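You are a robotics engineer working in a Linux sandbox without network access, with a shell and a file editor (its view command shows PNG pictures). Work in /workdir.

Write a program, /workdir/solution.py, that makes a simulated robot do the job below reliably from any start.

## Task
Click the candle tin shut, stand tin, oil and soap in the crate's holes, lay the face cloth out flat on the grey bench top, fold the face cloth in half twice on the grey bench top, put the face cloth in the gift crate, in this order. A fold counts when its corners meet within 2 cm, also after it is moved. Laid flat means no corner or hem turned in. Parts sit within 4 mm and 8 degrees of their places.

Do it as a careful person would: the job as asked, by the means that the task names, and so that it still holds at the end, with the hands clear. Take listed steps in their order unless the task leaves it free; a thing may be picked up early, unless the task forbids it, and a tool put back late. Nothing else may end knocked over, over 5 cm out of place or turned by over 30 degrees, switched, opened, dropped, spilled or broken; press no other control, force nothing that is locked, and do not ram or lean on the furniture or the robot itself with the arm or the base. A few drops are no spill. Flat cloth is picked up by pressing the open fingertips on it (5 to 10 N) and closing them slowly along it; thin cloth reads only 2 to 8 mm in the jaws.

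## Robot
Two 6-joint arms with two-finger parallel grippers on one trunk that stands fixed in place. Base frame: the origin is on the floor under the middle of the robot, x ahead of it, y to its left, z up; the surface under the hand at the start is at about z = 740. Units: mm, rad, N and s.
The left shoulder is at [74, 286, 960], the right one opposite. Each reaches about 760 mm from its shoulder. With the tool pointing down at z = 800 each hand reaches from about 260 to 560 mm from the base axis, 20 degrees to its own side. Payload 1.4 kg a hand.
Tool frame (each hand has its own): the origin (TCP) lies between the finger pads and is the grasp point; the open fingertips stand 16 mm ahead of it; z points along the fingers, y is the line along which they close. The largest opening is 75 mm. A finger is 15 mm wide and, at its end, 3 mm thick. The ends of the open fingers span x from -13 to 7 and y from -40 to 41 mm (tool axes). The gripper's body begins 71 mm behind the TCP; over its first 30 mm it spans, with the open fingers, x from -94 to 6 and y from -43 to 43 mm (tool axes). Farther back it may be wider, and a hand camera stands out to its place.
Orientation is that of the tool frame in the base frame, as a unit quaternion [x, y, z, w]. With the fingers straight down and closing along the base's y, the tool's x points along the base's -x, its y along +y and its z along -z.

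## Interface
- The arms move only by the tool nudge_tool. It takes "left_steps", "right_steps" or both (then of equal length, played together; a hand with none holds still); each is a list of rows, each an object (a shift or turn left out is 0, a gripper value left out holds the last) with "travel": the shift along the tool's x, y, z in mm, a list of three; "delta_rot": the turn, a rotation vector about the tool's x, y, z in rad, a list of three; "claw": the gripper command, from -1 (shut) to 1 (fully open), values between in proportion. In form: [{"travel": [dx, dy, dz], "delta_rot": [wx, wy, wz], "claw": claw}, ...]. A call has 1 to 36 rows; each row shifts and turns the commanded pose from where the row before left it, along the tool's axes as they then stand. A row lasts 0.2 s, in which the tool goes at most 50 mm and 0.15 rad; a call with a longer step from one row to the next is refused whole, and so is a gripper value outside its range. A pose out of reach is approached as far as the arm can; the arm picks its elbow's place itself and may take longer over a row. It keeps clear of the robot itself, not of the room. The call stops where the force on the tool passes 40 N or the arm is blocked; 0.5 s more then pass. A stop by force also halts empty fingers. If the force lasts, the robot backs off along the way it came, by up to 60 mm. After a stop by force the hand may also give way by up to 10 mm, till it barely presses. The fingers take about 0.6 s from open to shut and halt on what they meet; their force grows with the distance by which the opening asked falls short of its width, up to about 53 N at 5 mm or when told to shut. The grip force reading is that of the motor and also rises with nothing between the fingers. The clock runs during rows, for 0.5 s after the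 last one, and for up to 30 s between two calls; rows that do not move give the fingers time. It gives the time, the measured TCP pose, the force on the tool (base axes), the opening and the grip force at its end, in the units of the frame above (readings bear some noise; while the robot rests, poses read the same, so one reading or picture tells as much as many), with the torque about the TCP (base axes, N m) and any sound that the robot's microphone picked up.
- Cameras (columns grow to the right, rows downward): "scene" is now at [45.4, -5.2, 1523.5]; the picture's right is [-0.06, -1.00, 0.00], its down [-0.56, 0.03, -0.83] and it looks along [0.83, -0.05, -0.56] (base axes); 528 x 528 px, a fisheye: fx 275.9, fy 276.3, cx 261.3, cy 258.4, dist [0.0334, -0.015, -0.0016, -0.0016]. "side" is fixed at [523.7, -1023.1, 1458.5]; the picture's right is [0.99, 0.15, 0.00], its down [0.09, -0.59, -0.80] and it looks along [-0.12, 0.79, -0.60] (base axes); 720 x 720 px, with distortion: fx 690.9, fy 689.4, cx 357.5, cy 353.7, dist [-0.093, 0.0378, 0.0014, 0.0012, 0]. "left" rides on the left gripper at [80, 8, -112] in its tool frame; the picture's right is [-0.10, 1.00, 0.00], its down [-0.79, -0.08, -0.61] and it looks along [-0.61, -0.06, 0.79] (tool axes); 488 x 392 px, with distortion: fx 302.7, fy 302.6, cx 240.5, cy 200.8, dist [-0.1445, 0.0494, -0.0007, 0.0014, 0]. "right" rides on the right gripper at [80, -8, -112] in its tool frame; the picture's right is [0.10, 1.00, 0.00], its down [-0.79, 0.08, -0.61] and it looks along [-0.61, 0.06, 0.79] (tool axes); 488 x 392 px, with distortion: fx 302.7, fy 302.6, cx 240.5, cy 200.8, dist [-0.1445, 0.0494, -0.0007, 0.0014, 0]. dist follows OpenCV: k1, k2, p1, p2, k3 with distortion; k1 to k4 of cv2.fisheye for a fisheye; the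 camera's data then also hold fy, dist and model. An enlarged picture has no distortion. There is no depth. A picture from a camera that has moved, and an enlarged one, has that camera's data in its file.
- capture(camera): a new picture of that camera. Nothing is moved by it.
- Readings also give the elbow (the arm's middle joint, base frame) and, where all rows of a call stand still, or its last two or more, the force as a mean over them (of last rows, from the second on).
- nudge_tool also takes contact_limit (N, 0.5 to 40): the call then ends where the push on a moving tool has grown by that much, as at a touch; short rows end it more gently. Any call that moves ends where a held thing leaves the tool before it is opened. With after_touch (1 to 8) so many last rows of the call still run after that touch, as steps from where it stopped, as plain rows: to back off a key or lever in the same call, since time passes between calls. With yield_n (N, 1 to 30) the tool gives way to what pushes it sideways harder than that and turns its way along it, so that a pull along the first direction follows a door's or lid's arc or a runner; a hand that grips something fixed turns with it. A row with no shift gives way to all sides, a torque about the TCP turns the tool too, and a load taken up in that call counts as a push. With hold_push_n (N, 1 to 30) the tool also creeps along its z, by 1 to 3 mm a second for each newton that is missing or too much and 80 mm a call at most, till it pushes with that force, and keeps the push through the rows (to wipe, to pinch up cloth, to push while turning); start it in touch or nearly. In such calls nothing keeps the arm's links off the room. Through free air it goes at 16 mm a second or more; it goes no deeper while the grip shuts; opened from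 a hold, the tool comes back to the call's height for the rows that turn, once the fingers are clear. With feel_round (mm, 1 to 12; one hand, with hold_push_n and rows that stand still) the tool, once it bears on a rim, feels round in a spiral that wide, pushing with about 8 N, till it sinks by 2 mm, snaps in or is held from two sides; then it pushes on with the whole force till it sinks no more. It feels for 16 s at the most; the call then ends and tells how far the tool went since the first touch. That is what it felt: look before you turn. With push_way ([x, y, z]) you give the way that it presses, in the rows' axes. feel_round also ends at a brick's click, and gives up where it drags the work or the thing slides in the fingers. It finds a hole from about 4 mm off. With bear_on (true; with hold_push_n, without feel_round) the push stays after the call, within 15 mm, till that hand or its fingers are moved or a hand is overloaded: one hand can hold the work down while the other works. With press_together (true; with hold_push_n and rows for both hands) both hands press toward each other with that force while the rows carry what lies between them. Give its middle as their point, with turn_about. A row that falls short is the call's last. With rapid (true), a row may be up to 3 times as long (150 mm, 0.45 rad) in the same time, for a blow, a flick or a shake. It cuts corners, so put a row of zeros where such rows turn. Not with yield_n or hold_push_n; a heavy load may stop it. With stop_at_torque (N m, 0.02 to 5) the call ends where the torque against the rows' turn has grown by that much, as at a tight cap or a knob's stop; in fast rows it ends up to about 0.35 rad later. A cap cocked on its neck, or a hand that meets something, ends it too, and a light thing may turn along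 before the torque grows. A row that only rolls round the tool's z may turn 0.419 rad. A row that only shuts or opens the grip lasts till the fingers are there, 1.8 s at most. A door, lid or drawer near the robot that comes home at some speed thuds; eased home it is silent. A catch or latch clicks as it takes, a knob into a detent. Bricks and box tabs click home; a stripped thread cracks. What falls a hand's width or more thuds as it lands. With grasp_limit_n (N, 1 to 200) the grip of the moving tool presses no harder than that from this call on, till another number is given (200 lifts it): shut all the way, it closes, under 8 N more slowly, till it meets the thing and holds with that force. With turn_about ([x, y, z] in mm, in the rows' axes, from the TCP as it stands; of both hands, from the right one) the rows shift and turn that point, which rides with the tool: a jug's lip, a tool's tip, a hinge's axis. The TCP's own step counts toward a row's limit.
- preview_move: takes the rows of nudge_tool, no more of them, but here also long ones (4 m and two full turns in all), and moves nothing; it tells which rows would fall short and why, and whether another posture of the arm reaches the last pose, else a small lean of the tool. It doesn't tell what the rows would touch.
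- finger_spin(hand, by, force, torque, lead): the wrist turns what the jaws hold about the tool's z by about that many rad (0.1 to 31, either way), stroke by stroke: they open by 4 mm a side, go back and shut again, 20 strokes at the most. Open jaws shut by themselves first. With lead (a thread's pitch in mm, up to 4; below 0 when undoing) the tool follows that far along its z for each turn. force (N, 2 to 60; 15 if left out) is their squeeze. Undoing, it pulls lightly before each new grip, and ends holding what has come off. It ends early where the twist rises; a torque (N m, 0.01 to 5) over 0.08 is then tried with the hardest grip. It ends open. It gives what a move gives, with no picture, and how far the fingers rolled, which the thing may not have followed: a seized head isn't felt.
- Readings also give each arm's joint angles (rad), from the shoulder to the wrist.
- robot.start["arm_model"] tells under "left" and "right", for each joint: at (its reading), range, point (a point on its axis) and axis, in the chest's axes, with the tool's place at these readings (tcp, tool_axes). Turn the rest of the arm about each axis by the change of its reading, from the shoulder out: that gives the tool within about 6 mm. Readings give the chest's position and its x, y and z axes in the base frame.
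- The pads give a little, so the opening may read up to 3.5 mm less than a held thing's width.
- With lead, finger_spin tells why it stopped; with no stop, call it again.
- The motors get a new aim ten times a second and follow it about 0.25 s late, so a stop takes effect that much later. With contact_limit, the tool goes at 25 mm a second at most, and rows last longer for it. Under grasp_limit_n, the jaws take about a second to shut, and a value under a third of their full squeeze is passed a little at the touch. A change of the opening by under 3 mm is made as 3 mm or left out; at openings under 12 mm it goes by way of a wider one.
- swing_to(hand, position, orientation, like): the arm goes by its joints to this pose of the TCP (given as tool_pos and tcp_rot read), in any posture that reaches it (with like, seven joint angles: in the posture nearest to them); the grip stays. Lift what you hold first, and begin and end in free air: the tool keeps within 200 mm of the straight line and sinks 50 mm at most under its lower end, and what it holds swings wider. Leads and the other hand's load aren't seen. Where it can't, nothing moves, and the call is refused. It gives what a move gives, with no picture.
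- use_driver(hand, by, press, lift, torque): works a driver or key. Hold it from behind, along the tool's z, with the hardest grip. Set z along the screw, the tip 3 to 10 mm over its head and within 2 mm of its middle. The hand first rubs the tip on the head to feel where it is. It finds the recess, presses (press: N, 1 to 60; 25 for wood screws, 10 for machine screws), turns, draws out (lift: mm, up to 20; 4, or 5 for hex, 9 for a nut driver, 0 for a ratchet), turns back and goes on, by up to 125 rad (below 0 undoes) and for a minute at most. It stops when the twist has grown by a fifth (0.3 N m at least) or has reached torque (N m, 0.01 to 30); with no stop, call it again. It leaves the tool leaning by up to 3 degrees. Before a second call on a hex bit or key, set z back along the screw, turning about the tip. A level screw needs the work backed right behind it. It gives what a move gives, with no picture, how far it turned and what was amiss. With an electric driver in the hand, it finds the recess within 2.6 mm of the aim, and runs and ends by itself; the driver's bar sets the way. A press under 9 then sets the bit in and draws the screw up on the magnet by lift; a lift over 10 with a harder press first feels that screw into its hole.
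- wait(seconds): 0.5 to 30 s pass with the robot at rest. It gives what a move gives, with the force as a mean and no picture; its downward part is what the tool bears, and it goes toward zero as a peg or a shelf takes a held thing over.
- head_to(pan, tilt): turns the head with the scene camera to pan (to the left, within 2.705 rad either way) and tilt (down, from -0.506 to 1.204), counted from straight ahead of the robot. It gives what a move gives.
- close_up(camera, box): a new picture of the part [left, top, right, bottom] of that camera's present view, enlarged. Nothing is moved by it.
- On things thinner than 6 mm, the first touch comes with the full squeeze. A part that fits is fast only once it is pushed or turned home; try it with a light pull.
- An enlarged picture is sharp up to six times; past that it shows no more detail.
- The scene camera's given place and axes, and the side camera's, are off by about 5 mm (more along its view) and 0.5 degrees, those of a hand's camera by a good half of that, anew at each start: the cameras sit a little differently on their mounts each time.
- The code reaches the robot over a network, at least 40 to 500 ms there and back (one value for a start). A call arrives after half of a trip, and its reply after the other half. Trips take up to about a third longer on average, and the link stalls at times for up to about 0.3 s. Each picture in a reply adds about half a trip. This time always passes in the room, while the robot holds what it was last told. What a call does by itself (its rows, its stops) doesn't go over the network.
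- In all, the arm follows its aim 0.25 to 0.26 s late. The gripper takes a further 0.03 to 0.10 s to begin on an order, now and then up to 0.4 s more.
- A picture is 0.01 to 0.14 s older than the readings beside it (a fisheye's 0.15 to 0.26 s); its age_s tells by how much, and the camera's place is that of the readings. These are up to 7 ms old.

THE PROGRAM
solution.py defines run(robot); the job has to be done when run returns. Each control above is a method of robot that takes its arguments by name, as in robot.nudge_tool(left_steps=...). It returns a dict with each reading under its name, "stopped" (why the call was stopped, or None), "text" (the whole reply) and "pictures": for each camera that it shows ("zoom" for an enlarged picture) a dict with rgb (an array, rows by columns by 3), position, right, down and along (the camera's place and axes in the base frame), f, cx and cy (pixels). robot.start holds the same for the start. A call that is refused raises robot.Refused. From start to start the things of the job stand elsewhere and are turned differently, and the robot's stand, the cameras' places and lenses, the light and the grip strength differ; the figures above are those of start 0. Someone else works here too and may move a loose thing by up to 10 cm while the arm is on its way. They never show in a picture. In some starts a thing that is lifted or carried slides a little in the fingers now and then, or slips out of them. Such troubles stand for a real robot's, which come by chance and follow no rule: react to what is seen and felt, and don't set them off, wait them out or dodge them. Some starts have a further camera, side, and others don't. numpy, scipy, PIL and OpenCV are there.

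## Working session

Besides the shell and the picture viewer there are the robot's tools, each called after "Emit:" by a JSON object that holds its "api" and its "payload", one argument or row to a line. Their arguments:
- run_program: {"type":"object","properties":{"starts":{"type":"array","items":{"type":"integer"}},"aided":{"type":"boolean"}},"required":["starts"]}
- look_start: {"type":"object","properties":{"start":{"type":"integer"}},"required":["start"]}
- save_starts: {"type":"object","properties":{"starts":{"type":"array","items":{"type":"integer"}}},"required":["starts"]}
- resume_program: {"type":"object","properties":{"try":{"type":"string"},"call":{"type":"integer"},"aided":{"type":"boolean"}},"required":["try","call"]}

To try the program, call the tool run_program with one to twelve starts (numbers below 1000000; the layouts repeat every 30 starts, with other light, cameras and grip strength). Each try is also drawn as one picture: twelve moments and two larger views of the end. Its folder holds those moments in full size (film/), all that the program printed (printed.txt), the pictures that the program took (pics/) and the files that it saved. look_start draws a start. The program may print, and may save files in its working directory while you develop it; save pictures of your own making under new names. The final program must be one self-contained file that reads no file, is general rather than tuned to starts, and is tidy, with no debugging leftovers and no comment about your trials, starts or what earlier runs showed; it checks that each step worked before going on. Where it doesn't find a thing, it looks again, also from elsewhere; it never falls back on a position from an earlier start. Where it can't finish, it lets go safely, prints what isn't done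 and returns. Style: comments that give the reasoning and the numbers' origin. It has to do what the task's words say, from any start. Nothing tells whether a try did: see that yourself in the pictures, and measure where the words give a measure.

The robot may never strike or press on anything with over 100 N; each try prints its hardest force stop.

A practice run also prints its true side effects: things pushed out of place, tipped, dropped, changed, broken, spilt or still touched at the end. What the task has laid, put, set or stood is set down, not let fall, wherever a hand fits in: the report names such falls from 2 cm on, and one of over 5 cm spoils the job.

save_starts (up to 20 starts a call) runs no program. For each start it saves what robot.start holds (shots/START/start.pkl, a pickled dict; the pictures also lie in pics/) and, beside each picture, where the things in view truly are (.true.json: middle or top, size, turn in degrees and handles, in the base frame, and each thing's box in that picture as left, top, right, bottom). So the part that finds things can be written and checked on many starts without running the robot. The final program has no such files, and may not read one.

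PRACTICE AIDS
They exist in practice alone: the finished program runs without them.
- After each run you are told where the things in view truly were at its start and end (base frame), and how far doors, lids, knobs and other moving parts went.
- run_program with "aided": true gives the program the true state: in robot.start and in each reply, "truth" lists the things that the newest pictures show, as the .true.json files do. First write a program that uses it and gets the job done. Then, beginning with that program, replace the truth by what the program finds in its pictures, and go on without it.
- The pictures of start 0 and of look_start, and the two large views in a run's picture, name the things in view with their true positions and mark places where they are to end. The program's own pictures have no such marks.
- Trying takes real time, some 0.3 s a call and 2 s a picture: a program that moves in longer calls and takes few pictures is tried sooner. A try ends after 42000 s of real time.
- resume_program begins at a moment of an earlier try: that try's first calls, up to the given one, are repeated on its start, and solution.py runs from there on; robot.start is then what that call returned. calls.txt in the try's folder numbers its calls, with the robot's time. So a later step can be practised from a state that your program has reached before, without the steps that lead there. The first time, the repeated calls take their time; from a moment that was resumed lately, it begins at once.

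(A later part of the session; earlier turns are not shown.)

```bash
cd /workdir; for s in 66; do echo "=== $s"; cat runs/037_start$s/log.txt | cut -c1-200 | sed -n 45,100p; done; echo; sed -n 85,130p runs/037_start62/log.txt | cut -c1-180; echo; sed -n 82,125p runs/037_start85/log.txt | cut -c1-180
```

```text
=== 66
  97.1 gripped tin 54.70 off [ 0.   0.3 -0.4] [ 0.3 -0.2  0.4]
  98.5 hold tin 0.66 shift [-1.1  0.  -0.5] lean 0.75 [0.1 0.1 0.1]
 101.4 hold tin 0.71 shift [ 0.3  0.6 -0.4] lean 0.65 [0.1 0.1 0.1]
 101.4 seat crate 0.94 shift [-0.6 -2.4 -1.1] [-0.1  0.4]
 104.0 seat crate 0.92 shift [-0.7 -2.8  0.1] [-0.2  0.6]
 104.0   aim [1.2 1.  2. ] 1.32
 105.3 seat crate 0.92 shift [-0.3 -2.  -0.1] [-0.1  0.5]
 105.3   aim [1.3 1.  2. ] 1.27
 112.6 entered tin 4 [-0.3  9.   0.7] [ 0.5  0.1 -0.5] 0.44 [-3.1  1.3  0.9]
 115.5 seated tin 0.85 [-1.1  1.5  1.7] 0.87
 120.5 crate [ 503.5 -376.9  740. ] [-62.9   0. ] 0.93 moved [-0.  0.]
 120.5 transfer oil left [ 219.4 -219.4  789.7] [-135.    57.3   -0. ] -> [ 291.3 -349.1  789.7] [-74.3  57.3   0. ] 1.44
 128.3 locate oil [ 208.2 -227.6  741.9] [-0.1  0. ] score 0.46 share 0.39
 128.3 trouble the oil is not where it was
 136.3 crate [ 503.5 -376.9  740. ] [-62.9   0. ] 0.92 moved [-0.  0.]
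 136.3 locate oil [ 211.5 -227.4  740. ] [0.1 0. ] score 0.62 share 0.45
 136.3 locate oil [ 231.2 -249.1  753.8] [-45.  90. 180.] score 0.38
 136.3 transfer oil left [ 219.4 -219.4  789.7] [-134.9   57.3   -0. ] -> [ 291.3 -349.1  789.7] [-74.3  57.3   0. ] 1.44
 144.4 locate oil [ 208.  -227.6  741.8] [-0.  0.] score 0.48 share 0.38
 144.4 trouble the oil is not where it was
 152.3 crate [ 503.5 -376.9  740. ] [-62.9   0. ] 0.92 moved [ 0. -0.]
 152.3 locate oil [ 211.5 -227.3  740. ] [0. 0.] score 0.62 share 0.46
 152.3 locate oil [ 231.3 -249.1  753.8] [-45.  90. 180.] score 0.38
 155.1 CLOTH area 0.30 sides [ 79. 252. 103. 187.] true 0.31 [110. 163. 239.  27.] 806.00
 155.1 carry [('right', [0.0, 0.0])] [ 449.5 -188.6  740. ] [85.5  0. ] -> [ 366.4 -122.2  740. ] [79.6  0. ] 0.46 rows 69
 169.7 pinch 0 36.00 right [ 451.  -189.5  758.5] [85.5 -0.7  0.1] off [ 1.5 -1.1  2.5] w 4.00 [-3.5  0.4  8.6]
 196.5 crate [ 503.5 -376.9  740. ] [-62.9   0. ] 0.93 moved [ 0. -0.]
 196.5 transfer oil left [ 219.4 -219.4  789.7] [-135.    57.3   -0. ] -> [ 291.3 -349.1  789.7] [-74.3  57.3   0. ] 1.44
 204.0 locate oil [ 207.8 -227.9  742.1] [-0.1  0. ] score 0.48 share 0.40
 204.0 trouble the oil is not where it was
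 211.9 crate [ 503.5 -376.9  740. ] [-62.9   0. ] 0.93 moved [-0.  0.]
 211.9 locate oil [ 211.5 -227.3  740. ] [0. 0.] score 0.62 share 0.45
 211.9 locate oil [ 231.5 -249.3  753.8] [-45.  90. 180.] score 0.38
 211.9 transfer oil left [ 219.4 -219.4  789.7] [-135.    57.3   -0. ] -> [ 291.3 -349.1  789.7] [-74.3  57.3   0. ] 1.44
 220.0 locate oil [ 208.  -227.9  741.9] [-0.  0.] score 0.47 share 0.40
 220.0 trouble the oil is not where it was
 228.0 crate [ 503.5 -376.9  740. ] [-62.9   0. ] 0.93 moved [-0.  0.]
 228.0 locate oil [ 211.5 -227.3  740. ] [0.1 0. ] score 0.62 share 0.45
 228.0 locate oil [ 231.5 -249.1  753.8] [-45.  90. 180.] score 0.38
 230.6 CLOTH area 0.50 sides [ 19. 418.   3. 425.] true 0.50 [288. 255. 274. 262.] 768.00
 230.6 carry [('right', [0.0, 0.0])] [ 376.5 -116.2  740. ] [96.1  0. ] -> [ 366.4 -122.2  740. ] [79.6  0. ] 0.46 rows 66
 244.0 pinch 0 36.00 right [ 372.1 -119.4  758.9] [96.1 -0.6  1. ] off [-4.7 -3.4  2.9] w 4.50 [0.  2.3 9. ]
 270.1 crate [ 503.5 -376.9  740. ] [-62.9   0. ] 0.93 moved [-0. -0.]
 270.1 transfer oil left [ 219.4 -219.4  789.7] [-134.9   57.3   -0. ] -> [ 291.3 -349.1  789.7] [-74.3  57.3   0. ] 1.48
 277.5 locate oil [ 207.8 -227.6  741.8] [-0.1  0. ] score 0.47 share 0.45
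 277.5 trouble the oil is not where it was
 285.4 crate [ 503.5 -376.9  740. ] [-62.9   0. ] 0.93 moved [0. 0.]
 285.4 locate oil [ 211.5 -227.4  740. ] [0. 0.] score 0.62 share 0.46
 285.4 locate oil [ 231.5 -249.4  753.8] [-45.  90. 180.] score 0.38
 285.4 transfer oil left [ 219.4 -219.4  789.7] [-135.    57.3   -0. ] -> [ 291.3 -349.1  789.7] [-74.3  57.3   0. ] 1.48
 293.2 locate oil [ 207.9 -227.6  741.8] [-0.2  0. ] score 0.48 share 0.42
 293.2 trouble the oil is not where it was
 301.1 crate [ 503.5 -376.9  740. ] [-62.9   0. ] 0.93 moved [-0.  0.]
 301.1 locate oil [ 211.5 -227.3  740. ] [0. 0.] score 0.62 share 0.45
 301.1 locate oil [ 231.4 -249.2  753.8] [-45.  90. 180.] score 0.38
 303.6 CLOTH area 0.47 sides [  3. 425.   5. 426.] true 0.46 [216. 216. 217. 251.] 772.00

 243.0 CLOTH area 0.31 sides [ 98. 261. 106. 196.] true 0.31 [ 98. 163. 239.  33.] 804.00
 243.0 carry [('left', [180.0, 0.0])] [400.3 149.  740. ] [74.6  0. ] -> [369.4  37.4 740. ] [79.6  0. ] 0.44 rows 64
 257.5 pinch 0 36.00 left [401.2 151.2 758. ] [-105.5   -1.2   -0.2] off [0.8 2.6 2. ] w 4.10 [-1.9 -2.1 11.6]
 281.8 crate [ 542.8 -142.5  740. ] [-100.2    0. ] 0.94 moved [-0.2 -0.1]
 281.8 locate oil [ 539.6 -250.4  740. ] [0. 0.] score 0.36
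 281.8 locate oil [ 535.1 -243.6  753.8] [135.  90. 180.] score 0.38
 281.8 in hole oil 0.23 0.40
 288.1 locate oil [ 531.7 -247.8  740. ] [0.1 0. ] score 0.49 share 0.15
 288.1 locate oil [ 559.1 -261.1  753.8] [135.  90. 180.] score 0.79 share 0.00
 292.0 locate oil [ 515.8 -228.8  740. ] [-0.3  0. ] score 0.41 share 0.30
 292.0 locate oil [ 519.8 -219.7  753.8] [46.9 90.  -1.8] score 0.56 share 0.36
 302.8 locate oil [ 506.1 -250.7  740. ] [0. 0.] score 0.44 share 0.28
 302.8 locate oil [ 530.5 -301.4  753.8] [-98.1  90.    8.7] score 0.67 share 0.22
 302.8 locate oil [ 506.  -250.7  740. ] [0. 0.] score 0.44 share 0.27
 302.8 locate oil [ 523.6 -301.7  753.8] [-99.5  90.   15.6] score 0.68 share 0.22
 302.8 locate oil [ 506.1 -250.4  740. ] [-0.  0.] score 0.43 share 0.25
 302.8 locate oil [ 529.8 -301.1  753.8] [  67.3   90.  -156.1] score 0.68 share 0.19
 312.7 locate oil [ 522.8 -250.6  740. ] [0.1 0. ] score 0.56 share 0.22
 312.7 locate oil [ 515.  -246.3  753.8] [-39.1  90.   -5.4] score 0.62 share 0.00
 318.8 CLOTH area 0.51 sides [ 31. 409.   4. 422.] true 0.51 [268. 227. 280. 249.] 764.00
 318.8 carry [('left', [180.0, 0.0])] [379.2  38.9 740. ] [96.  0.] -> [369.4  37.4 740. ] [79.6  0. ] 0.44 rows 66
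 331.9 pinch 0 36.00 left [376.6  40.8 760.4] [-84.4  -0.7  -0.6] off [-2.8  2.   4.4] w 3.70 [-0.4 -3.2 10.1]
 357.6 crate [ 543.1 -142.4  740. ] [-100.2    0. ] 0.94 moved [0.2 0.2]
 357.6 locate oil [ 538.7 -250.   740. ] [0. 0.] score 0.36
 357.6 locate oil [ 534.7 -243.3  753.8] [135.  90. 180.] score 0.38
 357.6 in hole oil 0.19 0.38
 372.4 locate oil [ 511.4 -240.   740. ] [-0.3  0. ] score 0.44 share 0.30
 372.4 locate oil [ 552.  -270.3  753.8] [-173.9   90.   127. ] score 0.71 share 0.44
 372.4 trouble no hand can move the oil
 377.7 crate [ 543.1 -142.3  740. ] [-100.2    0. ] 0.94 moved [0. 0.]
 377.7 locate oil [ 539.6 -250.4  740. ] [0. 0.] score 0.37
 377.7 locate oil [ 534.5 -243.5  753.8] [135.  90. 180.] score 0.39
 377.7 in hole oil 0.23 0.39
 392.5 locate oil [ 510.5 -240.5  740. ] [-0.4  0. ] score 0.42 share 0.31
 392.5 locate oil [ 551.  -270.4  753.8] [135.2  90.  177.9] score 0.68 share 0.46
 397.6 CLOTH area 0.52 sides [ 31. 405.   4. 424.] true 0.53 [228. 212. 274. 247.] 766.00
 397.6 carry [('left', [180.0, 0.0])] [375.8  41.  740. ] [92.6  0. ] -> [369.4  37.4 740. ] [79.6  0. ] 0.44 rows 66
 409.3    gather stop: stopped in row 9 (left hand): the held thing left the tool; the commanded pose is now the measured o ['[374.5  40.3 756.7] [-87.6  -0.3   0.1]']
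 415.6 pinch 0 36.00 left [372.2  40.5 755.7] [-87.6  -0.4  -0.3] off [-3.7 -0.4 -0.3] w 7.40 [ 0.2 -3.2  8.9]
 440.2 crate [ 543.1 -142.3  740. ] [-100.2    0. ] 0.94 moved [ 0. -0.]
 440.2 locate oil [ 539.7 -250.3  740. ] [0. 0.] score 0.35
 440.2 locate oil [ 534.6 -243.4  753.8] [135.  90. 180.] score 0.37
 440.2 in hole oil 0.23 0.39
 446.8 locate oil [ 530.  -247.5  740. ] [0.1 0. ] score 0.49 share 0.16
 446.8 locate oil [ 559.2 -262.4  753.8] [135.  90. 180.] score 0.79 share 0.00
 450.7 locate oil [ 515.5 -229.   740. ] [-0.3  0. ] score 0.45 share 0.29

 208.1 locate tin [ 346.2 -216.4  742.1] [-47.5   0. ] score 0.98 share 0.66
 213.5 gripped tin 55.30 off [-0.1 -0.5 -0.8] [ 0.3 -0.8  0.4]
 214.9 hold tin 0.54 shift [ 1.1 -0.7 -0.6] lean 1.38 [0.1 0.1 0.1]
 218.5 hold tin 0.77 shift [-0.4 -0.5 -0. ] lean 1.32 [0.1 0.1 0.1]
 218.5 seat crate 0.58 shift [ 6.5 11.3 -4.2] [2.3 0.7]
 221.2 seat crate 0.54 shift [-1.  15.3 -0.2] [2.2 0.6]
 221.2   aim [-12.9   6.8  -2.6] 5.48
 222.4 seat crate 0.53 shift [ 0.6 18.1 -0.4] [2.7 0.6]
 222.4   aim [-13.7   6.6  -3.2] 5.31
 223.6 seat crate 0.51 shift [ 1.8 20.6  0. ] [2.8 0.8]
 223.6   aim [-15.2   4.9  -3.1] 3.53
 231.7 entered tin 4 [ 4.3  7.  -7.1] [-1.   2.4 29.9] 0.88 [-0.8 -1.2 -0.8]
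 233.3 hold tin 0.78 shift [-5.3 -3.3  2.4] lean 8.83 [0.1 0.1 0.1]
 238.7 hold tin 0.68 shift [ 0.5 -0.3  0.4] lean 1.28 [0.1 0.1 0.1]
 243.1 pushed 2.00 [-1.4 -0.7 -5.5] [-1.1 -0.8 -0.4] snap
 245.9 trouble the crate is not where it was
 249.9 crate [ 513.4 -389.1  740. ] [-13.6   0. ] 0.89 moved [2.6 7.4]
 251.9 CLOTH area 0.29 sides [232. 110. 178. 104.] true 0.29 [103. 143. 231.  43.] 803.00
 251.9 carry [('right', [-135.0, 0.0])] [571.6 -93.7 740. ] [146.   0.] -> [350.7 368.4 740. ] [-52.1   0. ] 3.28 rows 61
 265.1 pinch 0 36.00 right [570.  -93.2 769. ] [10.8 23.8  0.3] off [ 4.7  1.8 12. ] w 3.70 [-1.9 -0.7  8.2]
 291.0 crate [ 513.7 -389.   740. ] [-13.6   0. ] 0.90 moved [0.2 0.1]
 291.0 transfer tin right [ 346.  -213.8  794.8] [-64.2  30.9   0. ] -> [ 619.1 -356.1  799.8] [31.4 30.9  0. ] 0.54
 294.8 locate tin [ 346.  -218.   742.2] [-95.1   0. ] score 0.98 share 0.64
 300.9 gripped tin 54.70 off [ 1.7 -0.9 -2. ] [1.1 1.4 0.4]
 302.3 hold tin 0.71 shift [ 1.1 -0.7  0.1] lean 1.41 [0.1 0.1 0.1]
 306.3 hold tin 0.74 shift [-0.7 -0.6 -0.4] lean 0.86 [0.1 0.1 0.1]
 306.3 seat crate 0.57 shift [ 6.3 12.4 -3.8] [2.4 0.8]
 308.9 seat crate 0.50 shift [-2.6 15.   0.7] [2.3 0.7]
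 308.9   aim [-12.1   6.   -1.8] 5.08
 310.0 seat crate 0.50 shift [-1.7 16.5 -0. ] [2.5 0.6]
 310.0   aim [-12.7   5.6  -2.5] 4.71
 311.2 seat crate 0.50 shift [-1.2 17.5  0.9] [2.6 0.8]
 311.2   aim [-15.    3.3  -2. ] 2.24
 319.1 entered tin 4 [ 4.4  7.  -7.2] [-0.6  3.3 27.9] 1.17 [ 1.2 -2.5  3.6]
 320.8 hold tin 0.78 shift [-3.  -2.   0.6] lean 4.22 [0.1 0.1 0.1]
 320.8 seat crate 0.49 shift [ 8. 17.  1.] [2.2 2.1]
 323.5 seat crate 0.47 shift [-1.7 20.1  1.3] [3.  0.9]
 323.5   aim [-7.5  5.4 -4.3] 4.96
 324.8 seat crate 0.51 shift [-1.1 22.3  0.7] [3.1 0.8]
 324.8   aim [-7.2  5.2 -3.8] 4.83
 326.0 seat crate 0.52 shift [-0.9 22.7  0.7] [3.1 0.9]
 326.0   aim [-7.1  4.2 -4. ] 3.83
 334.1 entered tin 4 [  7.1   0.7 -11.3] [ 4.4  1.7 26.7] 1.83 [ 2.2 -1.3  3.1]
 335.9 hold tin 0.69 shift [-0.9 -0.5  0.1] lean 2.42 [0.1 0.1 0.1]
```

```bash
cd /workdir; cat src/30_robot.py
```

```text
# --------------------------------------------------------------- the robot
ROW_TRAVEL, ROW_TURN, CALL_ROWS = 44.0, 0.135, 36       # a little under a row's limits
CLEARANCE = 22.0                                        # kept from everything on the way


def slight(x):
    """The pose made of a small shift x[:3] and turn x[3:]."""
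    return pose(x[..., :3], rotmat(x[..., 3:]))


def slightness(T):
    return np.concatenate([T[..., :3, 3], rotvec(T[..., :3, :3])], -1)


def between(A, B, n):
    """n poses in a straight line from A (left out) to B."""
    s = np.arange(1, n + 1)[:, None] / n
    return pose(A[:3, 3] + s * (B - A)[:3, 3], A[:3, :3] @ rotmat(s * rotvec(A[:3, :3].T @ B[:3, :3])))


def rows_needed(A, B, step):
    return np.maximum(norm((B - A)[..., :3, 3]) / step,
                      norm(rotvec(np.swapaxes(A[..., :3, :3], -1, -2) @ B[..., :3, :3])) / ROW_TURN)


def claw_for(opening):
    return float(np.clip(2 * opening / WIDE_OPEN - 1, -1, 1))


class Arm:
    """What an arm's motors read and where it truly is. The two differ by `errors`: an offset of
    each joint (6), a shift of the arm's foot (3) and a shift and turn of its camera (6)."""

    def __init__(self, name, side, start):
        self.name, self.side, self.errors = name, side, np.zeros(15)
        self.note(start)
        self.lens = start["pictures"][name]
        self.given_mount = inv(self.read) @ camera_pose(self.lens)
        self.held, self.grip = None, None       # a thing in the fingers, and its pose in the tool frame
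        self.balks, self.limits = 0, []         # calls in a row that fell short, and the joint angles where any did

    def note(self, reply):
        self.read = pose(reply[self.name + "_tool_pos"], Rotation.from_quat(reply[self.name + "_tcp_rot"]).as_matrix())
        self.opening, self.force = reply[self.name + "_grip_width"], np.array(reply[self.name + "_force"])

    def true(self, read, errors):
        return shifted(forward(self.side, inverse(self.side, read) + errors[:6])[-1], errors[6:9])

    def joints(self, T):
        """The readings at which the TCP is truly at T."""
        return inverse(self.side, shifted(T, -self.errors[6:9])) - self.errors[:6]

    def at_joints(self, q):
        return shifted(forward(self.side, q + self.errors[:6])[-1], self.errors[6:9])

    @property
    def T(self):
        return self.true(self.read, self.errors)

    @property
    def mount(self):
        return self.given_mount @ slight(self.errors[9:])

    @property
    def rest(self):
        """Beside the robot, where the arm hides nothing from the head camera."""
        way = 1.4 * self.side
        return pose(arm_base(self.side) + at_height(200 * heading(way), 40), tool(way, 0.1))

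    def slack(self, T):
        """How far (rad) the joints stay at T from their stops, and from postures at which the arm
        has fallen short; below zero it is out of reach."""
        q = self.joints(T)
        stops = np.minimum(q - JOINT_RANGE[:, 0], JOINT_RANGE[:, 1] - q).min(-1)
        return np.min([stops] + [2 * (abs(q - limit).max(-1) - 0.15) for limit in self.limits], 0)

    def leeway(self, T):
        """How far (mm) the hand is at T from where the robot would halt it. It goes by its readings."""
        return gap(moved_spheres(forward(self.side, self.joints(T))[-1], HAND_BULK * (1, self.side, 1, 1)), KEEP_OUT)

    def hand(self, opening=None):
        """Spheres that cover the hand and what it holds, in the tool frame."""
        spheres = hand_spheres(self.side, self.opening if opening is None else opening)
        return np.vstack([spheres, moved_spheres(self.grip, self.held.spheres())]) if self.held else spheres

    def links(self, T):
        return link_spheres(self.side, shifted(T, -self.errors[6:9])) + np.r_[self.errors[6:9], 0]

    def body(self, T, opening=None):
        return np.concatenate([self.links(T), moved_spheres(T, self.hand(opening))], -2)


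class Rig:
    """The robot, and what it knows of the room: the bench, and the places of the things on it."""

    def __init__(self, robot):
        self.robot = robot
        self.arms = [Arm("left", 1, robot.start), Arm("right", -1, robot.start)]
        self.head_error, self.head_picture = np.zeros(6), None
        self.bench, self.places, self.cloth = None, {}, []
        self.lid_on, self.tin_shut, self.heard = False, False, ""
        self.crate_home = None                  # where the crate stood before it was slid
        self.chance = np.random.default_rng(0)  # varies choices, so that a move that fails isn't just repeated
        self.trouble = None                     # what went wrong in the last attempt at something
        self.time, self.truth, self.start = 0.0, robot.start.get("truth"), robot.start  #D
        DEBUG["rig"] = self  #D

    def other(self, arm):
        return self.arms[arm is self.arms[0]]

    def note(self, reply):
        for arm in self.arms:
            arm.note(reply)
        self.heard += str(reply.get("heard", ""))
        self.time, self.reply, self.truth = reply["time_s"], reply, reply.get("truth")  #D
        return reply

    @contextmanager
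    def attempt(self):
        """Notes whatever goes wrong within, so that the caller's loop can look again and go on."""
        try:
            yield
            self.trouble = None
        except Exception as trouble:
            self.trouble = trouble
            log("trouble", trouble if isinstance(trouble, Trouble) else traceback.format_exc())  #D

    # Pictures

    def picture(self, camera, box=None):
        if box is None:
            reply = self.robot.capture(camera=camera)
        else:
            reply = self.robot.close_up(camera=camera, box=[float(b) for b in box])
        self.truth = reply.get("truth")  #D
        return reply["pictures"][camera if box is None else "zoom"]

    def head_view(self, picture):
        return View(picture, camera_pose(picture) @ slight(self.head_error), self.bench)

    def overview(self):
        self.head_picture = self.picture("scene")
        return self.head_view(self.head_picture)

    def close_view(self, point, half):
        """The head camera's enlarged picture of `half` mm all round a point."""
        return self.head_view(self.picture("scene", self.head_view(self.head_picture).box(point, half)))

    def hand_view(self, arm, box=None):
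        picture = self.picture(arm.name, box)
        arm.read = camera_pose(picture) @ inv(arm.given_mount)
        return View(picture, arm.T @ arm.mount, self.bench, [apply(arm.T, h) for h in hand_hulls(arm.opening)])

    def hand_close_view(self, arm, point, half):
        """A hand camera's enlarged picture of `half` mm all round a point."""
        return self.hand_view(arm, View(arm.lens, arm.T @ arm.mount).box(point, half))

    # Room

    def furniture(self):
        x, y = BENCH
        return [solid(self.bench, (-x, x), (-y, y), (-60, 0)), self.wall()]

    def wall(self):
        """It stands right behind the bench."""
        return solid(self.bench, (BENCH[0], 900), (-2000, 2000), (-700, 900))

    def things(self, but=()):
        return [s for thing, T in self.places.items() if thing not in but for s in thing.solids(T)]

    def room(self, arm, T, opening=None, beside=None, solids=None):
        """The least gap that an arm, with its TCP at T, keeps from the room (or the given solids),
        the robot's body and the other arm (whose TCP is at `beside`)."""
        body, other = arm.body(T, opening), self.other(arm)
        solids = self.furniture() + self.things() + self.cloth if solids is None else solids
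        gaps = [gap(body, solids), gap(body[..., 4:, :], OWN_BODY), arm.leeway(T),
                gap_between(body[..., :3, :], body[..., 12:, :]),
                apart(arm, T, other, other.T if beside is None else beside, opening)]
        return np.min(gaps, 0)

    # Motion

    def play(self, tracks, claws=None, **options):
        """Takes each hand through its true poses, one a row. Tells whether the robot stopped early."""
        steps = {}
        for arm, track in tracks.items():
            aims = np.concatenate([arm.read[None], forward(arm.side, arm.joints(np.asarray(track)))[-1]])
            moves = inv(aims[:-1]) @ aims[1:]
            steps[arm.name + "_steps"] = rows = [
                {"travel": m[:3, 3].tolist(), "delta_rot": rotvec(m[:3, :3]).tolist()} for m in moves]
            for row, claw in zip(rows, [] if claws is None else claws):
                if claw is not None:
                    row["claw"] = float(claw)
        for first in range(0, len(rows), CALL_ROWS):
            reply = self.note(self.robot.nudge_tool(
                **{key: value[first:first + CALL_ROWS] for key, value in steps.items()}, **options))
            for arm in tracks:
                arm.balks = (arm.balks + 1) * any(key.startswith(arm.name + " hand out of reach") for key in reply)
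                arm.limits += [arm.joints(arm.T)] * (arm.balks > 0)
            if reply["stopped"] or any(arm.balks for arm in tracks):
                log("   stop:", (reply["stopped"] or "")[:90], [(a.name, a.balks, fmt(a.T), reply[a.name + "_joint angles"], self.room(a, a.T)) for a in tracks])  #D
                return True
        return False

    def move(self, goals, step=ROW_TRAVEL, opening=None, rest=0, **options):
        """Takes each hand in straight lines through its goal or list of goals, `step` mm a row,
        and lets it rest for so many rows. Tells whether the robot stopped early."""
        ways = {arm: np.concatenate([arm.T[None], np.reshape(goal, (-1, 4, 4))]) for arm, goal in goals.items()}
        counts = np.ceil(np.max([rows_needed(w[:-1], w[1:], step) for w in ways.values()], 0) + 1e-6).astype(int)
        tracks = {arm: np.concatenate([between(A, B, n) for A, B, n in zip(w, w[1:], counts)] + [w[-1:]] * rest)
                  for arm, w in ways.items()}
        return self.play(tracks, [None if opening is None else claw_for(opening)], **options)

    def still(self, arms, claws, **options):
        """Rows that only work the fingers, or push."""
        rows = [{} if claw is None else {"claw": float(claw)} for claw in claws]
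        return self.note(self.robot.nudge_tool(**{arm.name + "_steps": rows for arm in arms}, **options))

    def swing(self, arm, T):
        """Goes to a pose by the joints, into the usual posture, with no regard for the room."""
        self.note(self.robot.swing_to(hand=arm.name, position=T[:3, 3].tolist(),
                                      orientation=Rotation.from_matrix(T[:3, :3]).as_quat().tolist(),
                                      like=np.insert(arm.joints(T), 2, 0.0).tolist()))

    def unjam(self, arm):
        """An arm that keeps falling short may be caught in another posture: it is swung up and out of that."""
        self.move({arm: shifted(arm.T, UP * 60)}, 20)
        way, arm.balks = bearing(arm.T[:3, 3] - arm_base(arm.side)), 0
        self.swing(arm, pose(arm_base(arm.side) + at_height(350 * heading(way), 0), tool(way)))

    def route(self, arm, start, goal, opening, beside):
        """Joint angles that lead to a goal, clear of everything; the shortest of straight, raised
        and random ways, or None. Near its ends a way may be as tight as they are."""
        ends = np.array([start, goal])
        low, high = JOINT_RANGE.T
        q0, q1 = arm.joints(ends)
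        rng = np.random.default_rng(0)

        def raised(T, up):
            return np.clip(arm.joints(shifted(T, UP * up)), low + 0.05, high - 0.05)

        ways = [[q0, raised(start, a), raised(goal, b), q1] for a in (0, 40, 90, 150) for b in (0, 40, 90, 150)]
        for _ in range(80):
            a, b = raised(start, rng.uniform(0, 90)), raised(goal, rng.uniform(0, 90))
            via = a + (b - a) * rng.uniform(0.2, 0.8) + rng.normal(0, 0.3, 6) - (0, 0.3, 0, 0, 0, 0)
            ways.append([q0, a, np.clip(via, low + 0.05, high - 0.05), b, q1])
        tight = np.minimum(self.room(arm, ends, opening, beside), CLEARANCE) - 2
        fallback, shortfall = None, CLEARANCE / 2
        for way in sorted(ways, key=lambda w: norm(np.diff(w, axis=0) * (3, 3, 2, 1, 1, 1)).sum()):
            fine = np.vstack([np.linspace(a, b, int(abs(b - a).max() / 0.02) + 2) for a, b in zip(way, way[1:])])
            T = arm.at_joints(fine[::2])
            wanted = (tight[:, None] + 0.3 * norm(T[:, :3, 3] - ends[:, None, :3, 3])).min(0)
            room = self.room(arm, T, opening, beside)
            short = (np.minimum(wanted, CLEARANCE) - room).max()
            if short <= 0:
                return fine
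            if short < shortfall and room.min() >= min(tight.min(), CLEARANCE / 2):
                fallback, shortfall = fine, short
        return fallback

    def timed(self, arm, q, rows=0, step=ROW_TRAVEL):
        """One pose a row along joint angles, over at least so many rows."""
        T = arm.at_joints(q)
        gone = np.r_[0, np.cumsum(rows_needed(T[:-1], T[1:], step) + 1e-9)]
        at = np.linspace(0, gone[-1], max(rows, int(gone[-1]) + 1) + 1)[1:]
        return arm.at_joints(np.stack([np.interp(at, gone, column) for column in q.T], -1))

    def together(self, goals, opening, step):
        """Tracks on which both hands go to their goals at once, or None."""
        ways = {arm: self.route(arm, arm.T, T, opening, self.other(arm).rest) for arm, T in goals.items()}
        if any(q is None for q in ways.values()):
            return None
        rows = max(len(self.timed(arm, q, 0, step)) for arm, q in ways.items())
        (a, A), (b, B) = tracks = [(arm, self.timed(arm, q, rows, step)) for arm, q in ways.items()]
        gaps = apart(a, np.r_[a.T[None], A], b, np.r_[b.T[None], B], opening)
        return [dict(tracks)] if gaps.min() > min(CLEARANCE, gaps[0] - 3, gaps[-1] - 3) else None

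    def in_turn(self, legs, opening, step):
        """Tracks for a list of (arm, goal), one after the other, or None."""
        at, batches = {arm: arm.T for arm in self.arms}, []
        for arm, goal in legs:
            other = self.other(arm)
            if apart(arm, goal, other, at[other], opening) < 3:
                return None
            q = self.route(arm, at[arm], goal, opening, at[other])
            if q is None:
                return None
            at[arm] = goal
            batches.append({arm: self.timed(arm, q, 0, step)})
        return batches

    def travel(self, goals, opening=None, step=ROW_TRAVEL):
        """Takes hands to their goals through free air: together where they keep apart, else in
        turn, and with a hand that is in the way sent to its rest first."""
        for arm in self.arms:
            if arm.balks > 1:
                self.unjam(arm)
        goals = {arm: T for arm, T in goals.items() if rows_needed(arm.T, T, step) > 0.3 or opening is not None}
        if not goals:
            return
        width = max([arm.opening for arm in goals] + [opening or 0])
        orders = [list(legs) for legs in permutations(goals.items())]
        orders += [[(self.other(legs[0][0]), self.other(legs[0][0]).rest)] + legs for legs in orders]
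        batches = self.together(goals, width, step) if len(goals) == 2 else None
        for legs in orders:
            batches = batches or self.in_turn(legs, width, step)
        if not batches:
            raise Trouble("no clear way for the arms")
        for tracks in batches:
            if self.play(tracks, [claw_for(opening)] if opening is not None and set(tracks) <= set(goals) else None):
                raise Trouble("an arm was stopped on its way")

    def park(self, *arms):
        self.travel({arm: arm.rest for arm in arms or self.arms})


def apart(a, A, b, B, opening=None):
    """The gap between two arms with their TCPs at A and B. Their links count as 25 mm thicker,
    since the robot itself halts arms that come near each other."""
    def body(arm, T, hand):
        return np.concatenate([arm.links(T) + (0, 0, 0, 12.5), moved_spheres(T, hand)], -2)

    shape = np.broadcast_shapes(A.shape, B.shape)
    A, B = (np.broadcast_to(T, shape).reshape(-1, 4, 4) for T in (A, B))
    rough = np.array([(-15, 0, -35, 95), (-50, 0, -100, 75), (65, 0, -118, 48)])
    gaps = gap_between(body(a, A, rough), body(b, B, rough))
    for i in np.nonzero(gaps < CLEARANCE)[0]:
        gaps[i] = gap_between(body(a, A[i], a.hand(opening)), body(b, B[i], b.hand(opening)))
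    return gaps.reshape(shape[:-2])
```

```bash
cd /workdir; cat src/40_survey.py; ls runs/037_start85 runs/037_start85/dbg | head -80; cat runs/037_start85/printed.txt | head -30; grep -h "adjust" runs/037_start*/log.txt | awk '{print $4, $6}' | paste - - - - - - - - - - - | head -20
```

```text
# ------------------------------------------------- the room and calibration
HEAD_PAN, HEAD_TILT = -0.15, 1.0    # the fisheye then takes in all that the arms can reach
FINGER_APEX = np.array([[5.0, -39.0, 15.5], [5.0, 39.0, 15.5]])     # of the open hand, as its camera sees it
# How far off things may be, from the task's figures: joints (the wrist's most), an arm's foot,
# a hand camera's mount, the head camera's mount.
ARM_SPREAD = np.r_[np.radians([1, 1, 1, 3, 3, 3]), 7, 7, 7, 3, 3, 3, np.radians([0.3, 0.3, 0.3])]
HEAD_SPREAD = np.r_[7, 7, 10, np.radians([0.6, 0.6, 0.6])]
ARM_PLAY = np.r_[0.7, 0.7, 0.7, np.radians([0.12, 0.12, 0.12])]     # what no constant error explains
LEVEL = np.array([15, 15, 0, 0, 0, 0.1])        # how a thing that stands on the bench may be off
ANYHOW = np.array([25, 25, 25, 0.08, 0.08, 0.1])


def find_bench(view):
    """The rectangle of the bench's size that holds the most of the grey found ahead of the robot."""
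    ahead = np.array([450.0, 0.0])
    strength, grid = plan_view(view, view.tones[1], ahead, 900, 8.0)
    light = plan_view(view, view.tones[2], ahead, 900, 8.0)[0] + 1e-3
    light /= np.median(light[(norm(grid[..., :2] - ahead) < 220) & (strength < 0.15)])
    grey = np.exp(-0.5 * (np.log(light) / 0.25) ** 2 - 0.5 * (strength / 0.12) ** 2)
    T, _ = best_rectangle(grey - 0.3 * (light > 1.5), grid, BENCH)
    return fit_edges(view, BENCH_TOP, T, LEVEL, OWN_BODY, window=3).T


def wood_evidence(view, margin):
    return 1.0 * (view.mask("wood") & view.over_bench(margin)) - view.mask("grey")


def find_crate(rig, spread=LEVEL, near=None):
    """The crate's pose by the head camera. Of its two ways round, the holes fit only one; if its
    last pose is given as `near`, it has not turned right round since."""
    view = rig.overview()
    scores, grid = plan_view(view, wood_evidence(view, 25), rig.bench[:3, 3], 600, 6.0, TABLE + 25)
    T, score = best_rectangle(scores, grid, (CRATE.X, CRATE.Y))
    view = rig.close_view(T[:3, 3], 210)
    ways = [T @ pose(0 * UP, turn(2, way)) for way in (0, np.pi)]
    fits = [fit_edges(view, CRATE, way, spread, rig.things(but=[CRATE]), wood_evidence(view, 40), 8)
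            for way in ways if near is None or way[:3, 0] @ near[:3, 0] > 0]
    fit = max(fits, key=lambda fit: fit.share)
    if score < 0.2 or fit.share < 0.4:
        raise Trouble("the crate is not to be seen")
    return fit, view


def fingertip_rays(view, arm):
    """The directions, in the camera's frame, of the dark fingers' ends; zero where one isn't clear."""
    light = cv2.GaussianBlur(view.rgb.mean(2), (0, 0), 0.6)
    rays = np.zeros((2, 3))
    for k, guess in enumerate(view.pixels(apply(arm.T, FINGER_APEX))):
        grid = guess + np.stack(np.meshgrid(np.arange(-20, 20, 0.25), np.arange(-18, 34, 0.25)), -1)
        patch = view.sample(light, grid)
        dark, behind = np.percentile(patch[-40:], 8), np.percentile(patch[:24], 10)
        found, labels = blobs(patch < dark + 0.5 * (min(behind, 3 * dark) - dark))
        rows, columns = np.nonzero(labels == found[0][2]) if found else (np.zeros(1), None)
        if behind > dark + 25 and rows.min() > 8 and rows.max() == len(patch) - 1:
            top = rows <= rows.min() + 4
            if np.ptp(columns[top]) < 32:
                rays[k] = view.rays(grid[rows.min(), int(columns[top].mean())]) @ view.T[:3, :3]
    return rays


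def viewpoints(rig, arm, count):
    """Hand poses, as unlike each other as may be, from which the crate shows above the fingers."""
    rng, crate, n = np.random.default_rng(1), rig.places[CRATE], 6000
    base = arm_base(arm.side)
    way = np.clip(bearing(crate[:3, 3] - base), -0.9, 0.9) + rng.uniform(-0.9, 0.9, n)
    tcp = at_height(base[:2] + rng.uniform(220, 600, (n, 1)) * heading(way), TABLE + rng.uniform(135, 380, n))
    T = pose(tcp, tool(bearing(crate[:3, 3] - tcp) + rng.uniform(-0.6, 0.6, n),
                       rng.uniform(-0.2, 0.8, n), rng.uniform(-0.4, 0.4, n)))
    corners = apply(inv(T @ arm.mount) @ crate, CRATE.hulls[0])
    across, down = corners[..., 0] / corners[..., 2], corners[..., 1] / corners[..., 2]
    shown = ((abs(across) < 0.75) & (down > -0.62) & (down < -0.12)).mean(1)
    T = T[(arm.slack(T) > 0.15) & (shown >= 0.75)]
    T = T[rig.room(arm, T) > 45]
    # Seen from low down, the crate's edges run together: keep the steeper half of the views.
    steep = unit((T @ arm.mount)[:, :3, 3] - crate[:3, 3])[:, 2]
    T = T[np.argsort(-steep)[:len(T) // 2]]
    if len(T) < count:
        return []
    q, chosen = arm.joints(T) * (1.5, 1, 1, 1, 1, 1), [0]
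    while len(chosen) < count:
        chosen.append(np.argmax(norm(q[:, None] - q[chosen]).min(1)))
    return sorted(T[chosen], key=lambda A: -arm.side * bearing(A[:3, 3] - base))


def sight_of(view, fit, play):
    """The crate's middle in the camera's frame, and the matrix that weighs a miss of it. To the
    fit's doubt (widened, as its points err alike) comes the play of the camera's own pose."""
    seen = inv(view.T) @ fit.T @ pose(CRATE.middle)
    shakes = slightness(inv(seen) @ slight(np.diag(play)) @ seen)
    return seen, np.linalg.cholesky(inv(20 * fit.covariance + shakes.T @ shakes)).T


def adjust(rig, head_sight, sights):
    """Finds the errors of both arms and of the head camera with which all sights of the crate
    agree. A hand's sight also holds the TCP as read and the fingertips' rays."""
    def misses(camera, seen, weight, crate):
        return (weight @ slightness(inv(camera @ seen) @ crate @ pose(CRATE.middle))[..., None]).ravel()

    def residuals(x):
        crate = rig.places[CRATE] @ slight(np.r_[x[:2], 0, 0, 0, x[2] / 100])
        out = [misses(camera_pose(rig.head_picture) @ slight(x[3:9] * HEAD_SPREAD), *head_sight, crate)]
        for arm, errors in zip(rig.arms, x[9:].reshape(2, -1) * ARM_SPREAD):
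            if sights[arm]:
                reads, rays, seen, weights = map(np.array, zip(*sights[arm]))
                mount = arm.given_mount @ slight(errors[9:])
                out.append(misses(arm.true(reads, errors) @ mount, seen, weights, crate))
                out.append(((unit(apply(inv(mount), FINGER_APEX)) - rays) / 0.004)[norm(rays) > 0].ravel())
        out = np.concatenate(out)
        return np.r_[out / (1 + (out / 4) ** 2) ** 0.25, x[3:]]       # a false sight counts for less

    x = np.r_[0, 0, 0, rig.head_error / HEAD_SPREAD, np.ravel([arm.errors / ARM_SPREAD for arm in rig.arms])]
    result = least_squares(residuals, x, method="lm", ftol=1e-5)
    x = result.x
    log("adjust: cost", result.cost, "of", len(result.fun))  #D
    DEBUG["fun"] = result.fun  #D
    rig.places[CRATE] = rig.places[CRATE] @ slight(np.r_[x[:2], 0, 0, 0, x[2] / 100])
    rig.head_error = x[3:9] * HEAD_SPREAD
    for arm, errors in zip(rig.arms, x[9:].reshape(2, -1) * ARM_SPREAD):
        arm.errors = errors
    return 2 * result.cost / len(result.fun)


def turned_onto_crate(view, T, reach):
    """The crate's pose as an uncalibrated camera sees it. Most of what is off is the wrist's
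    angle, so the shift in the picture is put down to a turn about the camera."""
    middle = apply(T, CRATE.middle)
    shift, _ = slide(view, wood_evidence(view, 80), CRATE.bodies(T), reach)
    swing = rotmat(np.cross(unit(middle - view.eye), view.rays(view.pixels(middle) + shift)))
    return pose(view.eye + swing @ (T[:3, 3] - view.eye), swing @ T[:3, :3])


def calibrate(rig):
    """The hands are truly some mm and degrees from where they read, so each looks at the crate
    from several poses, as the head camera does, and the errors are worked out from that."""
    fit, view = find_crate(rig, ANYHOW)
    head_sight, sights = sight_of(view, fit, ARM_PLAY / 5), {arm: [] for arm in rig.arms}
    rig.places[CRATE] = standing(fit.T[:2, 3], yaw_of(fit.T))
    misfit = adjust(rig, head_sight, sights)
    for arm in rig.arms:
        for goal in viewpoints(rig, arm, 5):
            rig.travel({arm: goal}, WIDE_OPEN)
            view = rig.hand_view(arm)
            rays = fingertip_rays(view, arm)
            T = turned_onto_crate(view, rig.places[CRATE], 25 if sights[arm] else 70)
            view = rig.hand_view(arm, view.box(apply(T, CRATE.middle), 210))
            fit = fit_edges(view, CRATE, T, ANYHOW, rig.things(but=[CRATE]), wood_evidence(view, 80), 13)
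            log("sight", arm.name, fmt(arm.T), "crate", fmt(fit.T), fit.share, norm(rays))  #D
            if fit.share > 0.55:
                sights[arm].append((arm.read, rays) + sight_of(view, fit, ARM_PLAY))
                misfit = adjust(rig, head_sight, sights)
        rig.park(arm)
    DEBUG["sights"] = (head_sight, [sights[a] for a in rig.arms], rig.head_picture, [a.given_mount for a in rig.arms])  #D
    before = rig.places[CRATE]
    track_crate(rig)        # someone may have moved it meanwhile
    if misfit > 3 or min(map(len, sights.values())) < 3 or norm((rig.places[CRATE] - before)[:3, 3]) > 3:
        raise Trouble("the hands' sights of the crate do not agree")


def survey(rig):
    for arm in rig.arms:
        rig.swing(arm, arm.rest)
    rig.note(rig.robot.head_to(pan=HEAD_PAN, tilt=HEAD_TILT))
    for _ in range(3):
        with rig.attempt():
            rig.note(rig.robot.wait(seconds=0.5))       # the fisheye's picture is up to 0.26 s old
            rig.bench = find_bench(rig.overview())
            calibrate(rig)
            rig.bench = find_bench(rig.overview())
            return
        rig.park()
    raise rig.trouble
runs/037_start85:
calls.txt
dbg
film
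film.png
log.txt
pics
printed.txt
solution.py
state_cal.pkl
state_filled.pkl
state_flat0.pkl

runs/037_start85/dbg:
001_bench.jpg
002_crate.jpg
003_crate.jpg
004_crate.jpg
005_crate.jpg
006_crate.jpg
007_crate.jpg
008_crate.jpg
009_crate.jpg
010_crate.jpg
011_crate.jpg
012_crate.jpg
013_crate.jpg
014_crate.jpg
015_bench.jpg
016_crate.jpg
017_oil.jpg
018_soap.jpg
019_open_tin.jpg
020_lid.jpg
021_lid.jpg
022_lid.jpg
023_lid.jpg
024_lid.jpg
025_lid.jpg
026_lid.jpg
027_lid.jpg
028_lid.jpg
029_open_tin.jpg
030_crate.jpg
031_crate.jpg
032_soap.jpg
033_soap.jpg
034_soap.jpg
035_soap.jpg
036_soap.jpg
037_soap.jpg
038_soap.jpg
039_crate.jpg
040_crate.jpg
041_crate.jpg
042_tin.jpg
043_tin.jpg
044_tin.jpg
045_tin.jpg
046_tin.jpg
047_tin.jpg
048_tin.jpg
049_crate.jpg
050_crate.jpg
051_crate.jpg
052_crate.jpg
053_tin.jpg
054_tin.jpg
055_tin.jpg
056_crate.jpg
057_crate.jpg
058_crate.jpg
059_crate.jpg
060_tin.jpg
061_tin.jpg
062_tin.jpg
063_crate.jpg
064_tin.jpg
065_tin.jpg
066_tin.jpg
done 1290.4 6696
0.05 42	1.94 51	4.58 63	5.75 75	6.63 87	8.08 99	11.45 111	14.24 123	15.51 132	18.17 144	22.28 153
0.92 42	2.36 54	3.59 66	5.03 78	5.48 87	6.87 99	10.93 111	12.43 123	14.47 132	15.35 144	16.30 156
0.93 42	2.25 51	6.09 57	9.30 69	11.26 81	14.84 93	17.03 105	18.22 117	20.09 129	25.04 141	29.01 153
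0.06 42	2.10 54	4.03 66	7.10 72	8.15 84	11.07 96	16.47 105	23.19 117	25.66 129	29.47 141	32.92 153
0.06 42	2.04 54	3.25 66	4.76 78	5.99 90	7.17 102	9.69 114	10.60 126	13.97 138	16.10 150	20.93 162
0.87 42	5.17 54	9.99 66	12.56 78	16.10 90	19.36 102	22.17 111	24.21 123	26.41 135	29.26 147	31.79 159
0.15 42	2.52 54	5.89 66	8.71 78	10.53 87	12.19 99	15.46 111	16.26 123	20.11 135	24.55 147	27.05 159
0.23 42	29.40 54	52.30 66	56.31 75	59.13 87	59.90 96	63.24 105	68.93 117	72.00 129	75.10 141	77.81 153
0.26 42	0.68 51	2.39 63	5.31 75	8.37 87	11.80 99	13.97 111	18.61 123	20.67 135	22.40 147	24.93 159
1.28 42	2.69 54	4.43 66	6.65 72	10.73 84	13.77 96	19.95 105	49.89 117	91.19 126	96.26 138	105.87 150
0.04 42	3.97 54	5.60 63	7.15 75	8.22 87	9.49 99	11.16 111	12.03 123	13.53 135	15.80 147	21.63 159
0.09 42	2.92 54	6.56 66	7.87 78	9.98 84	10.43 96	17.02 108	18.01 117	19.61 129	20.46 141	21.71 150
```

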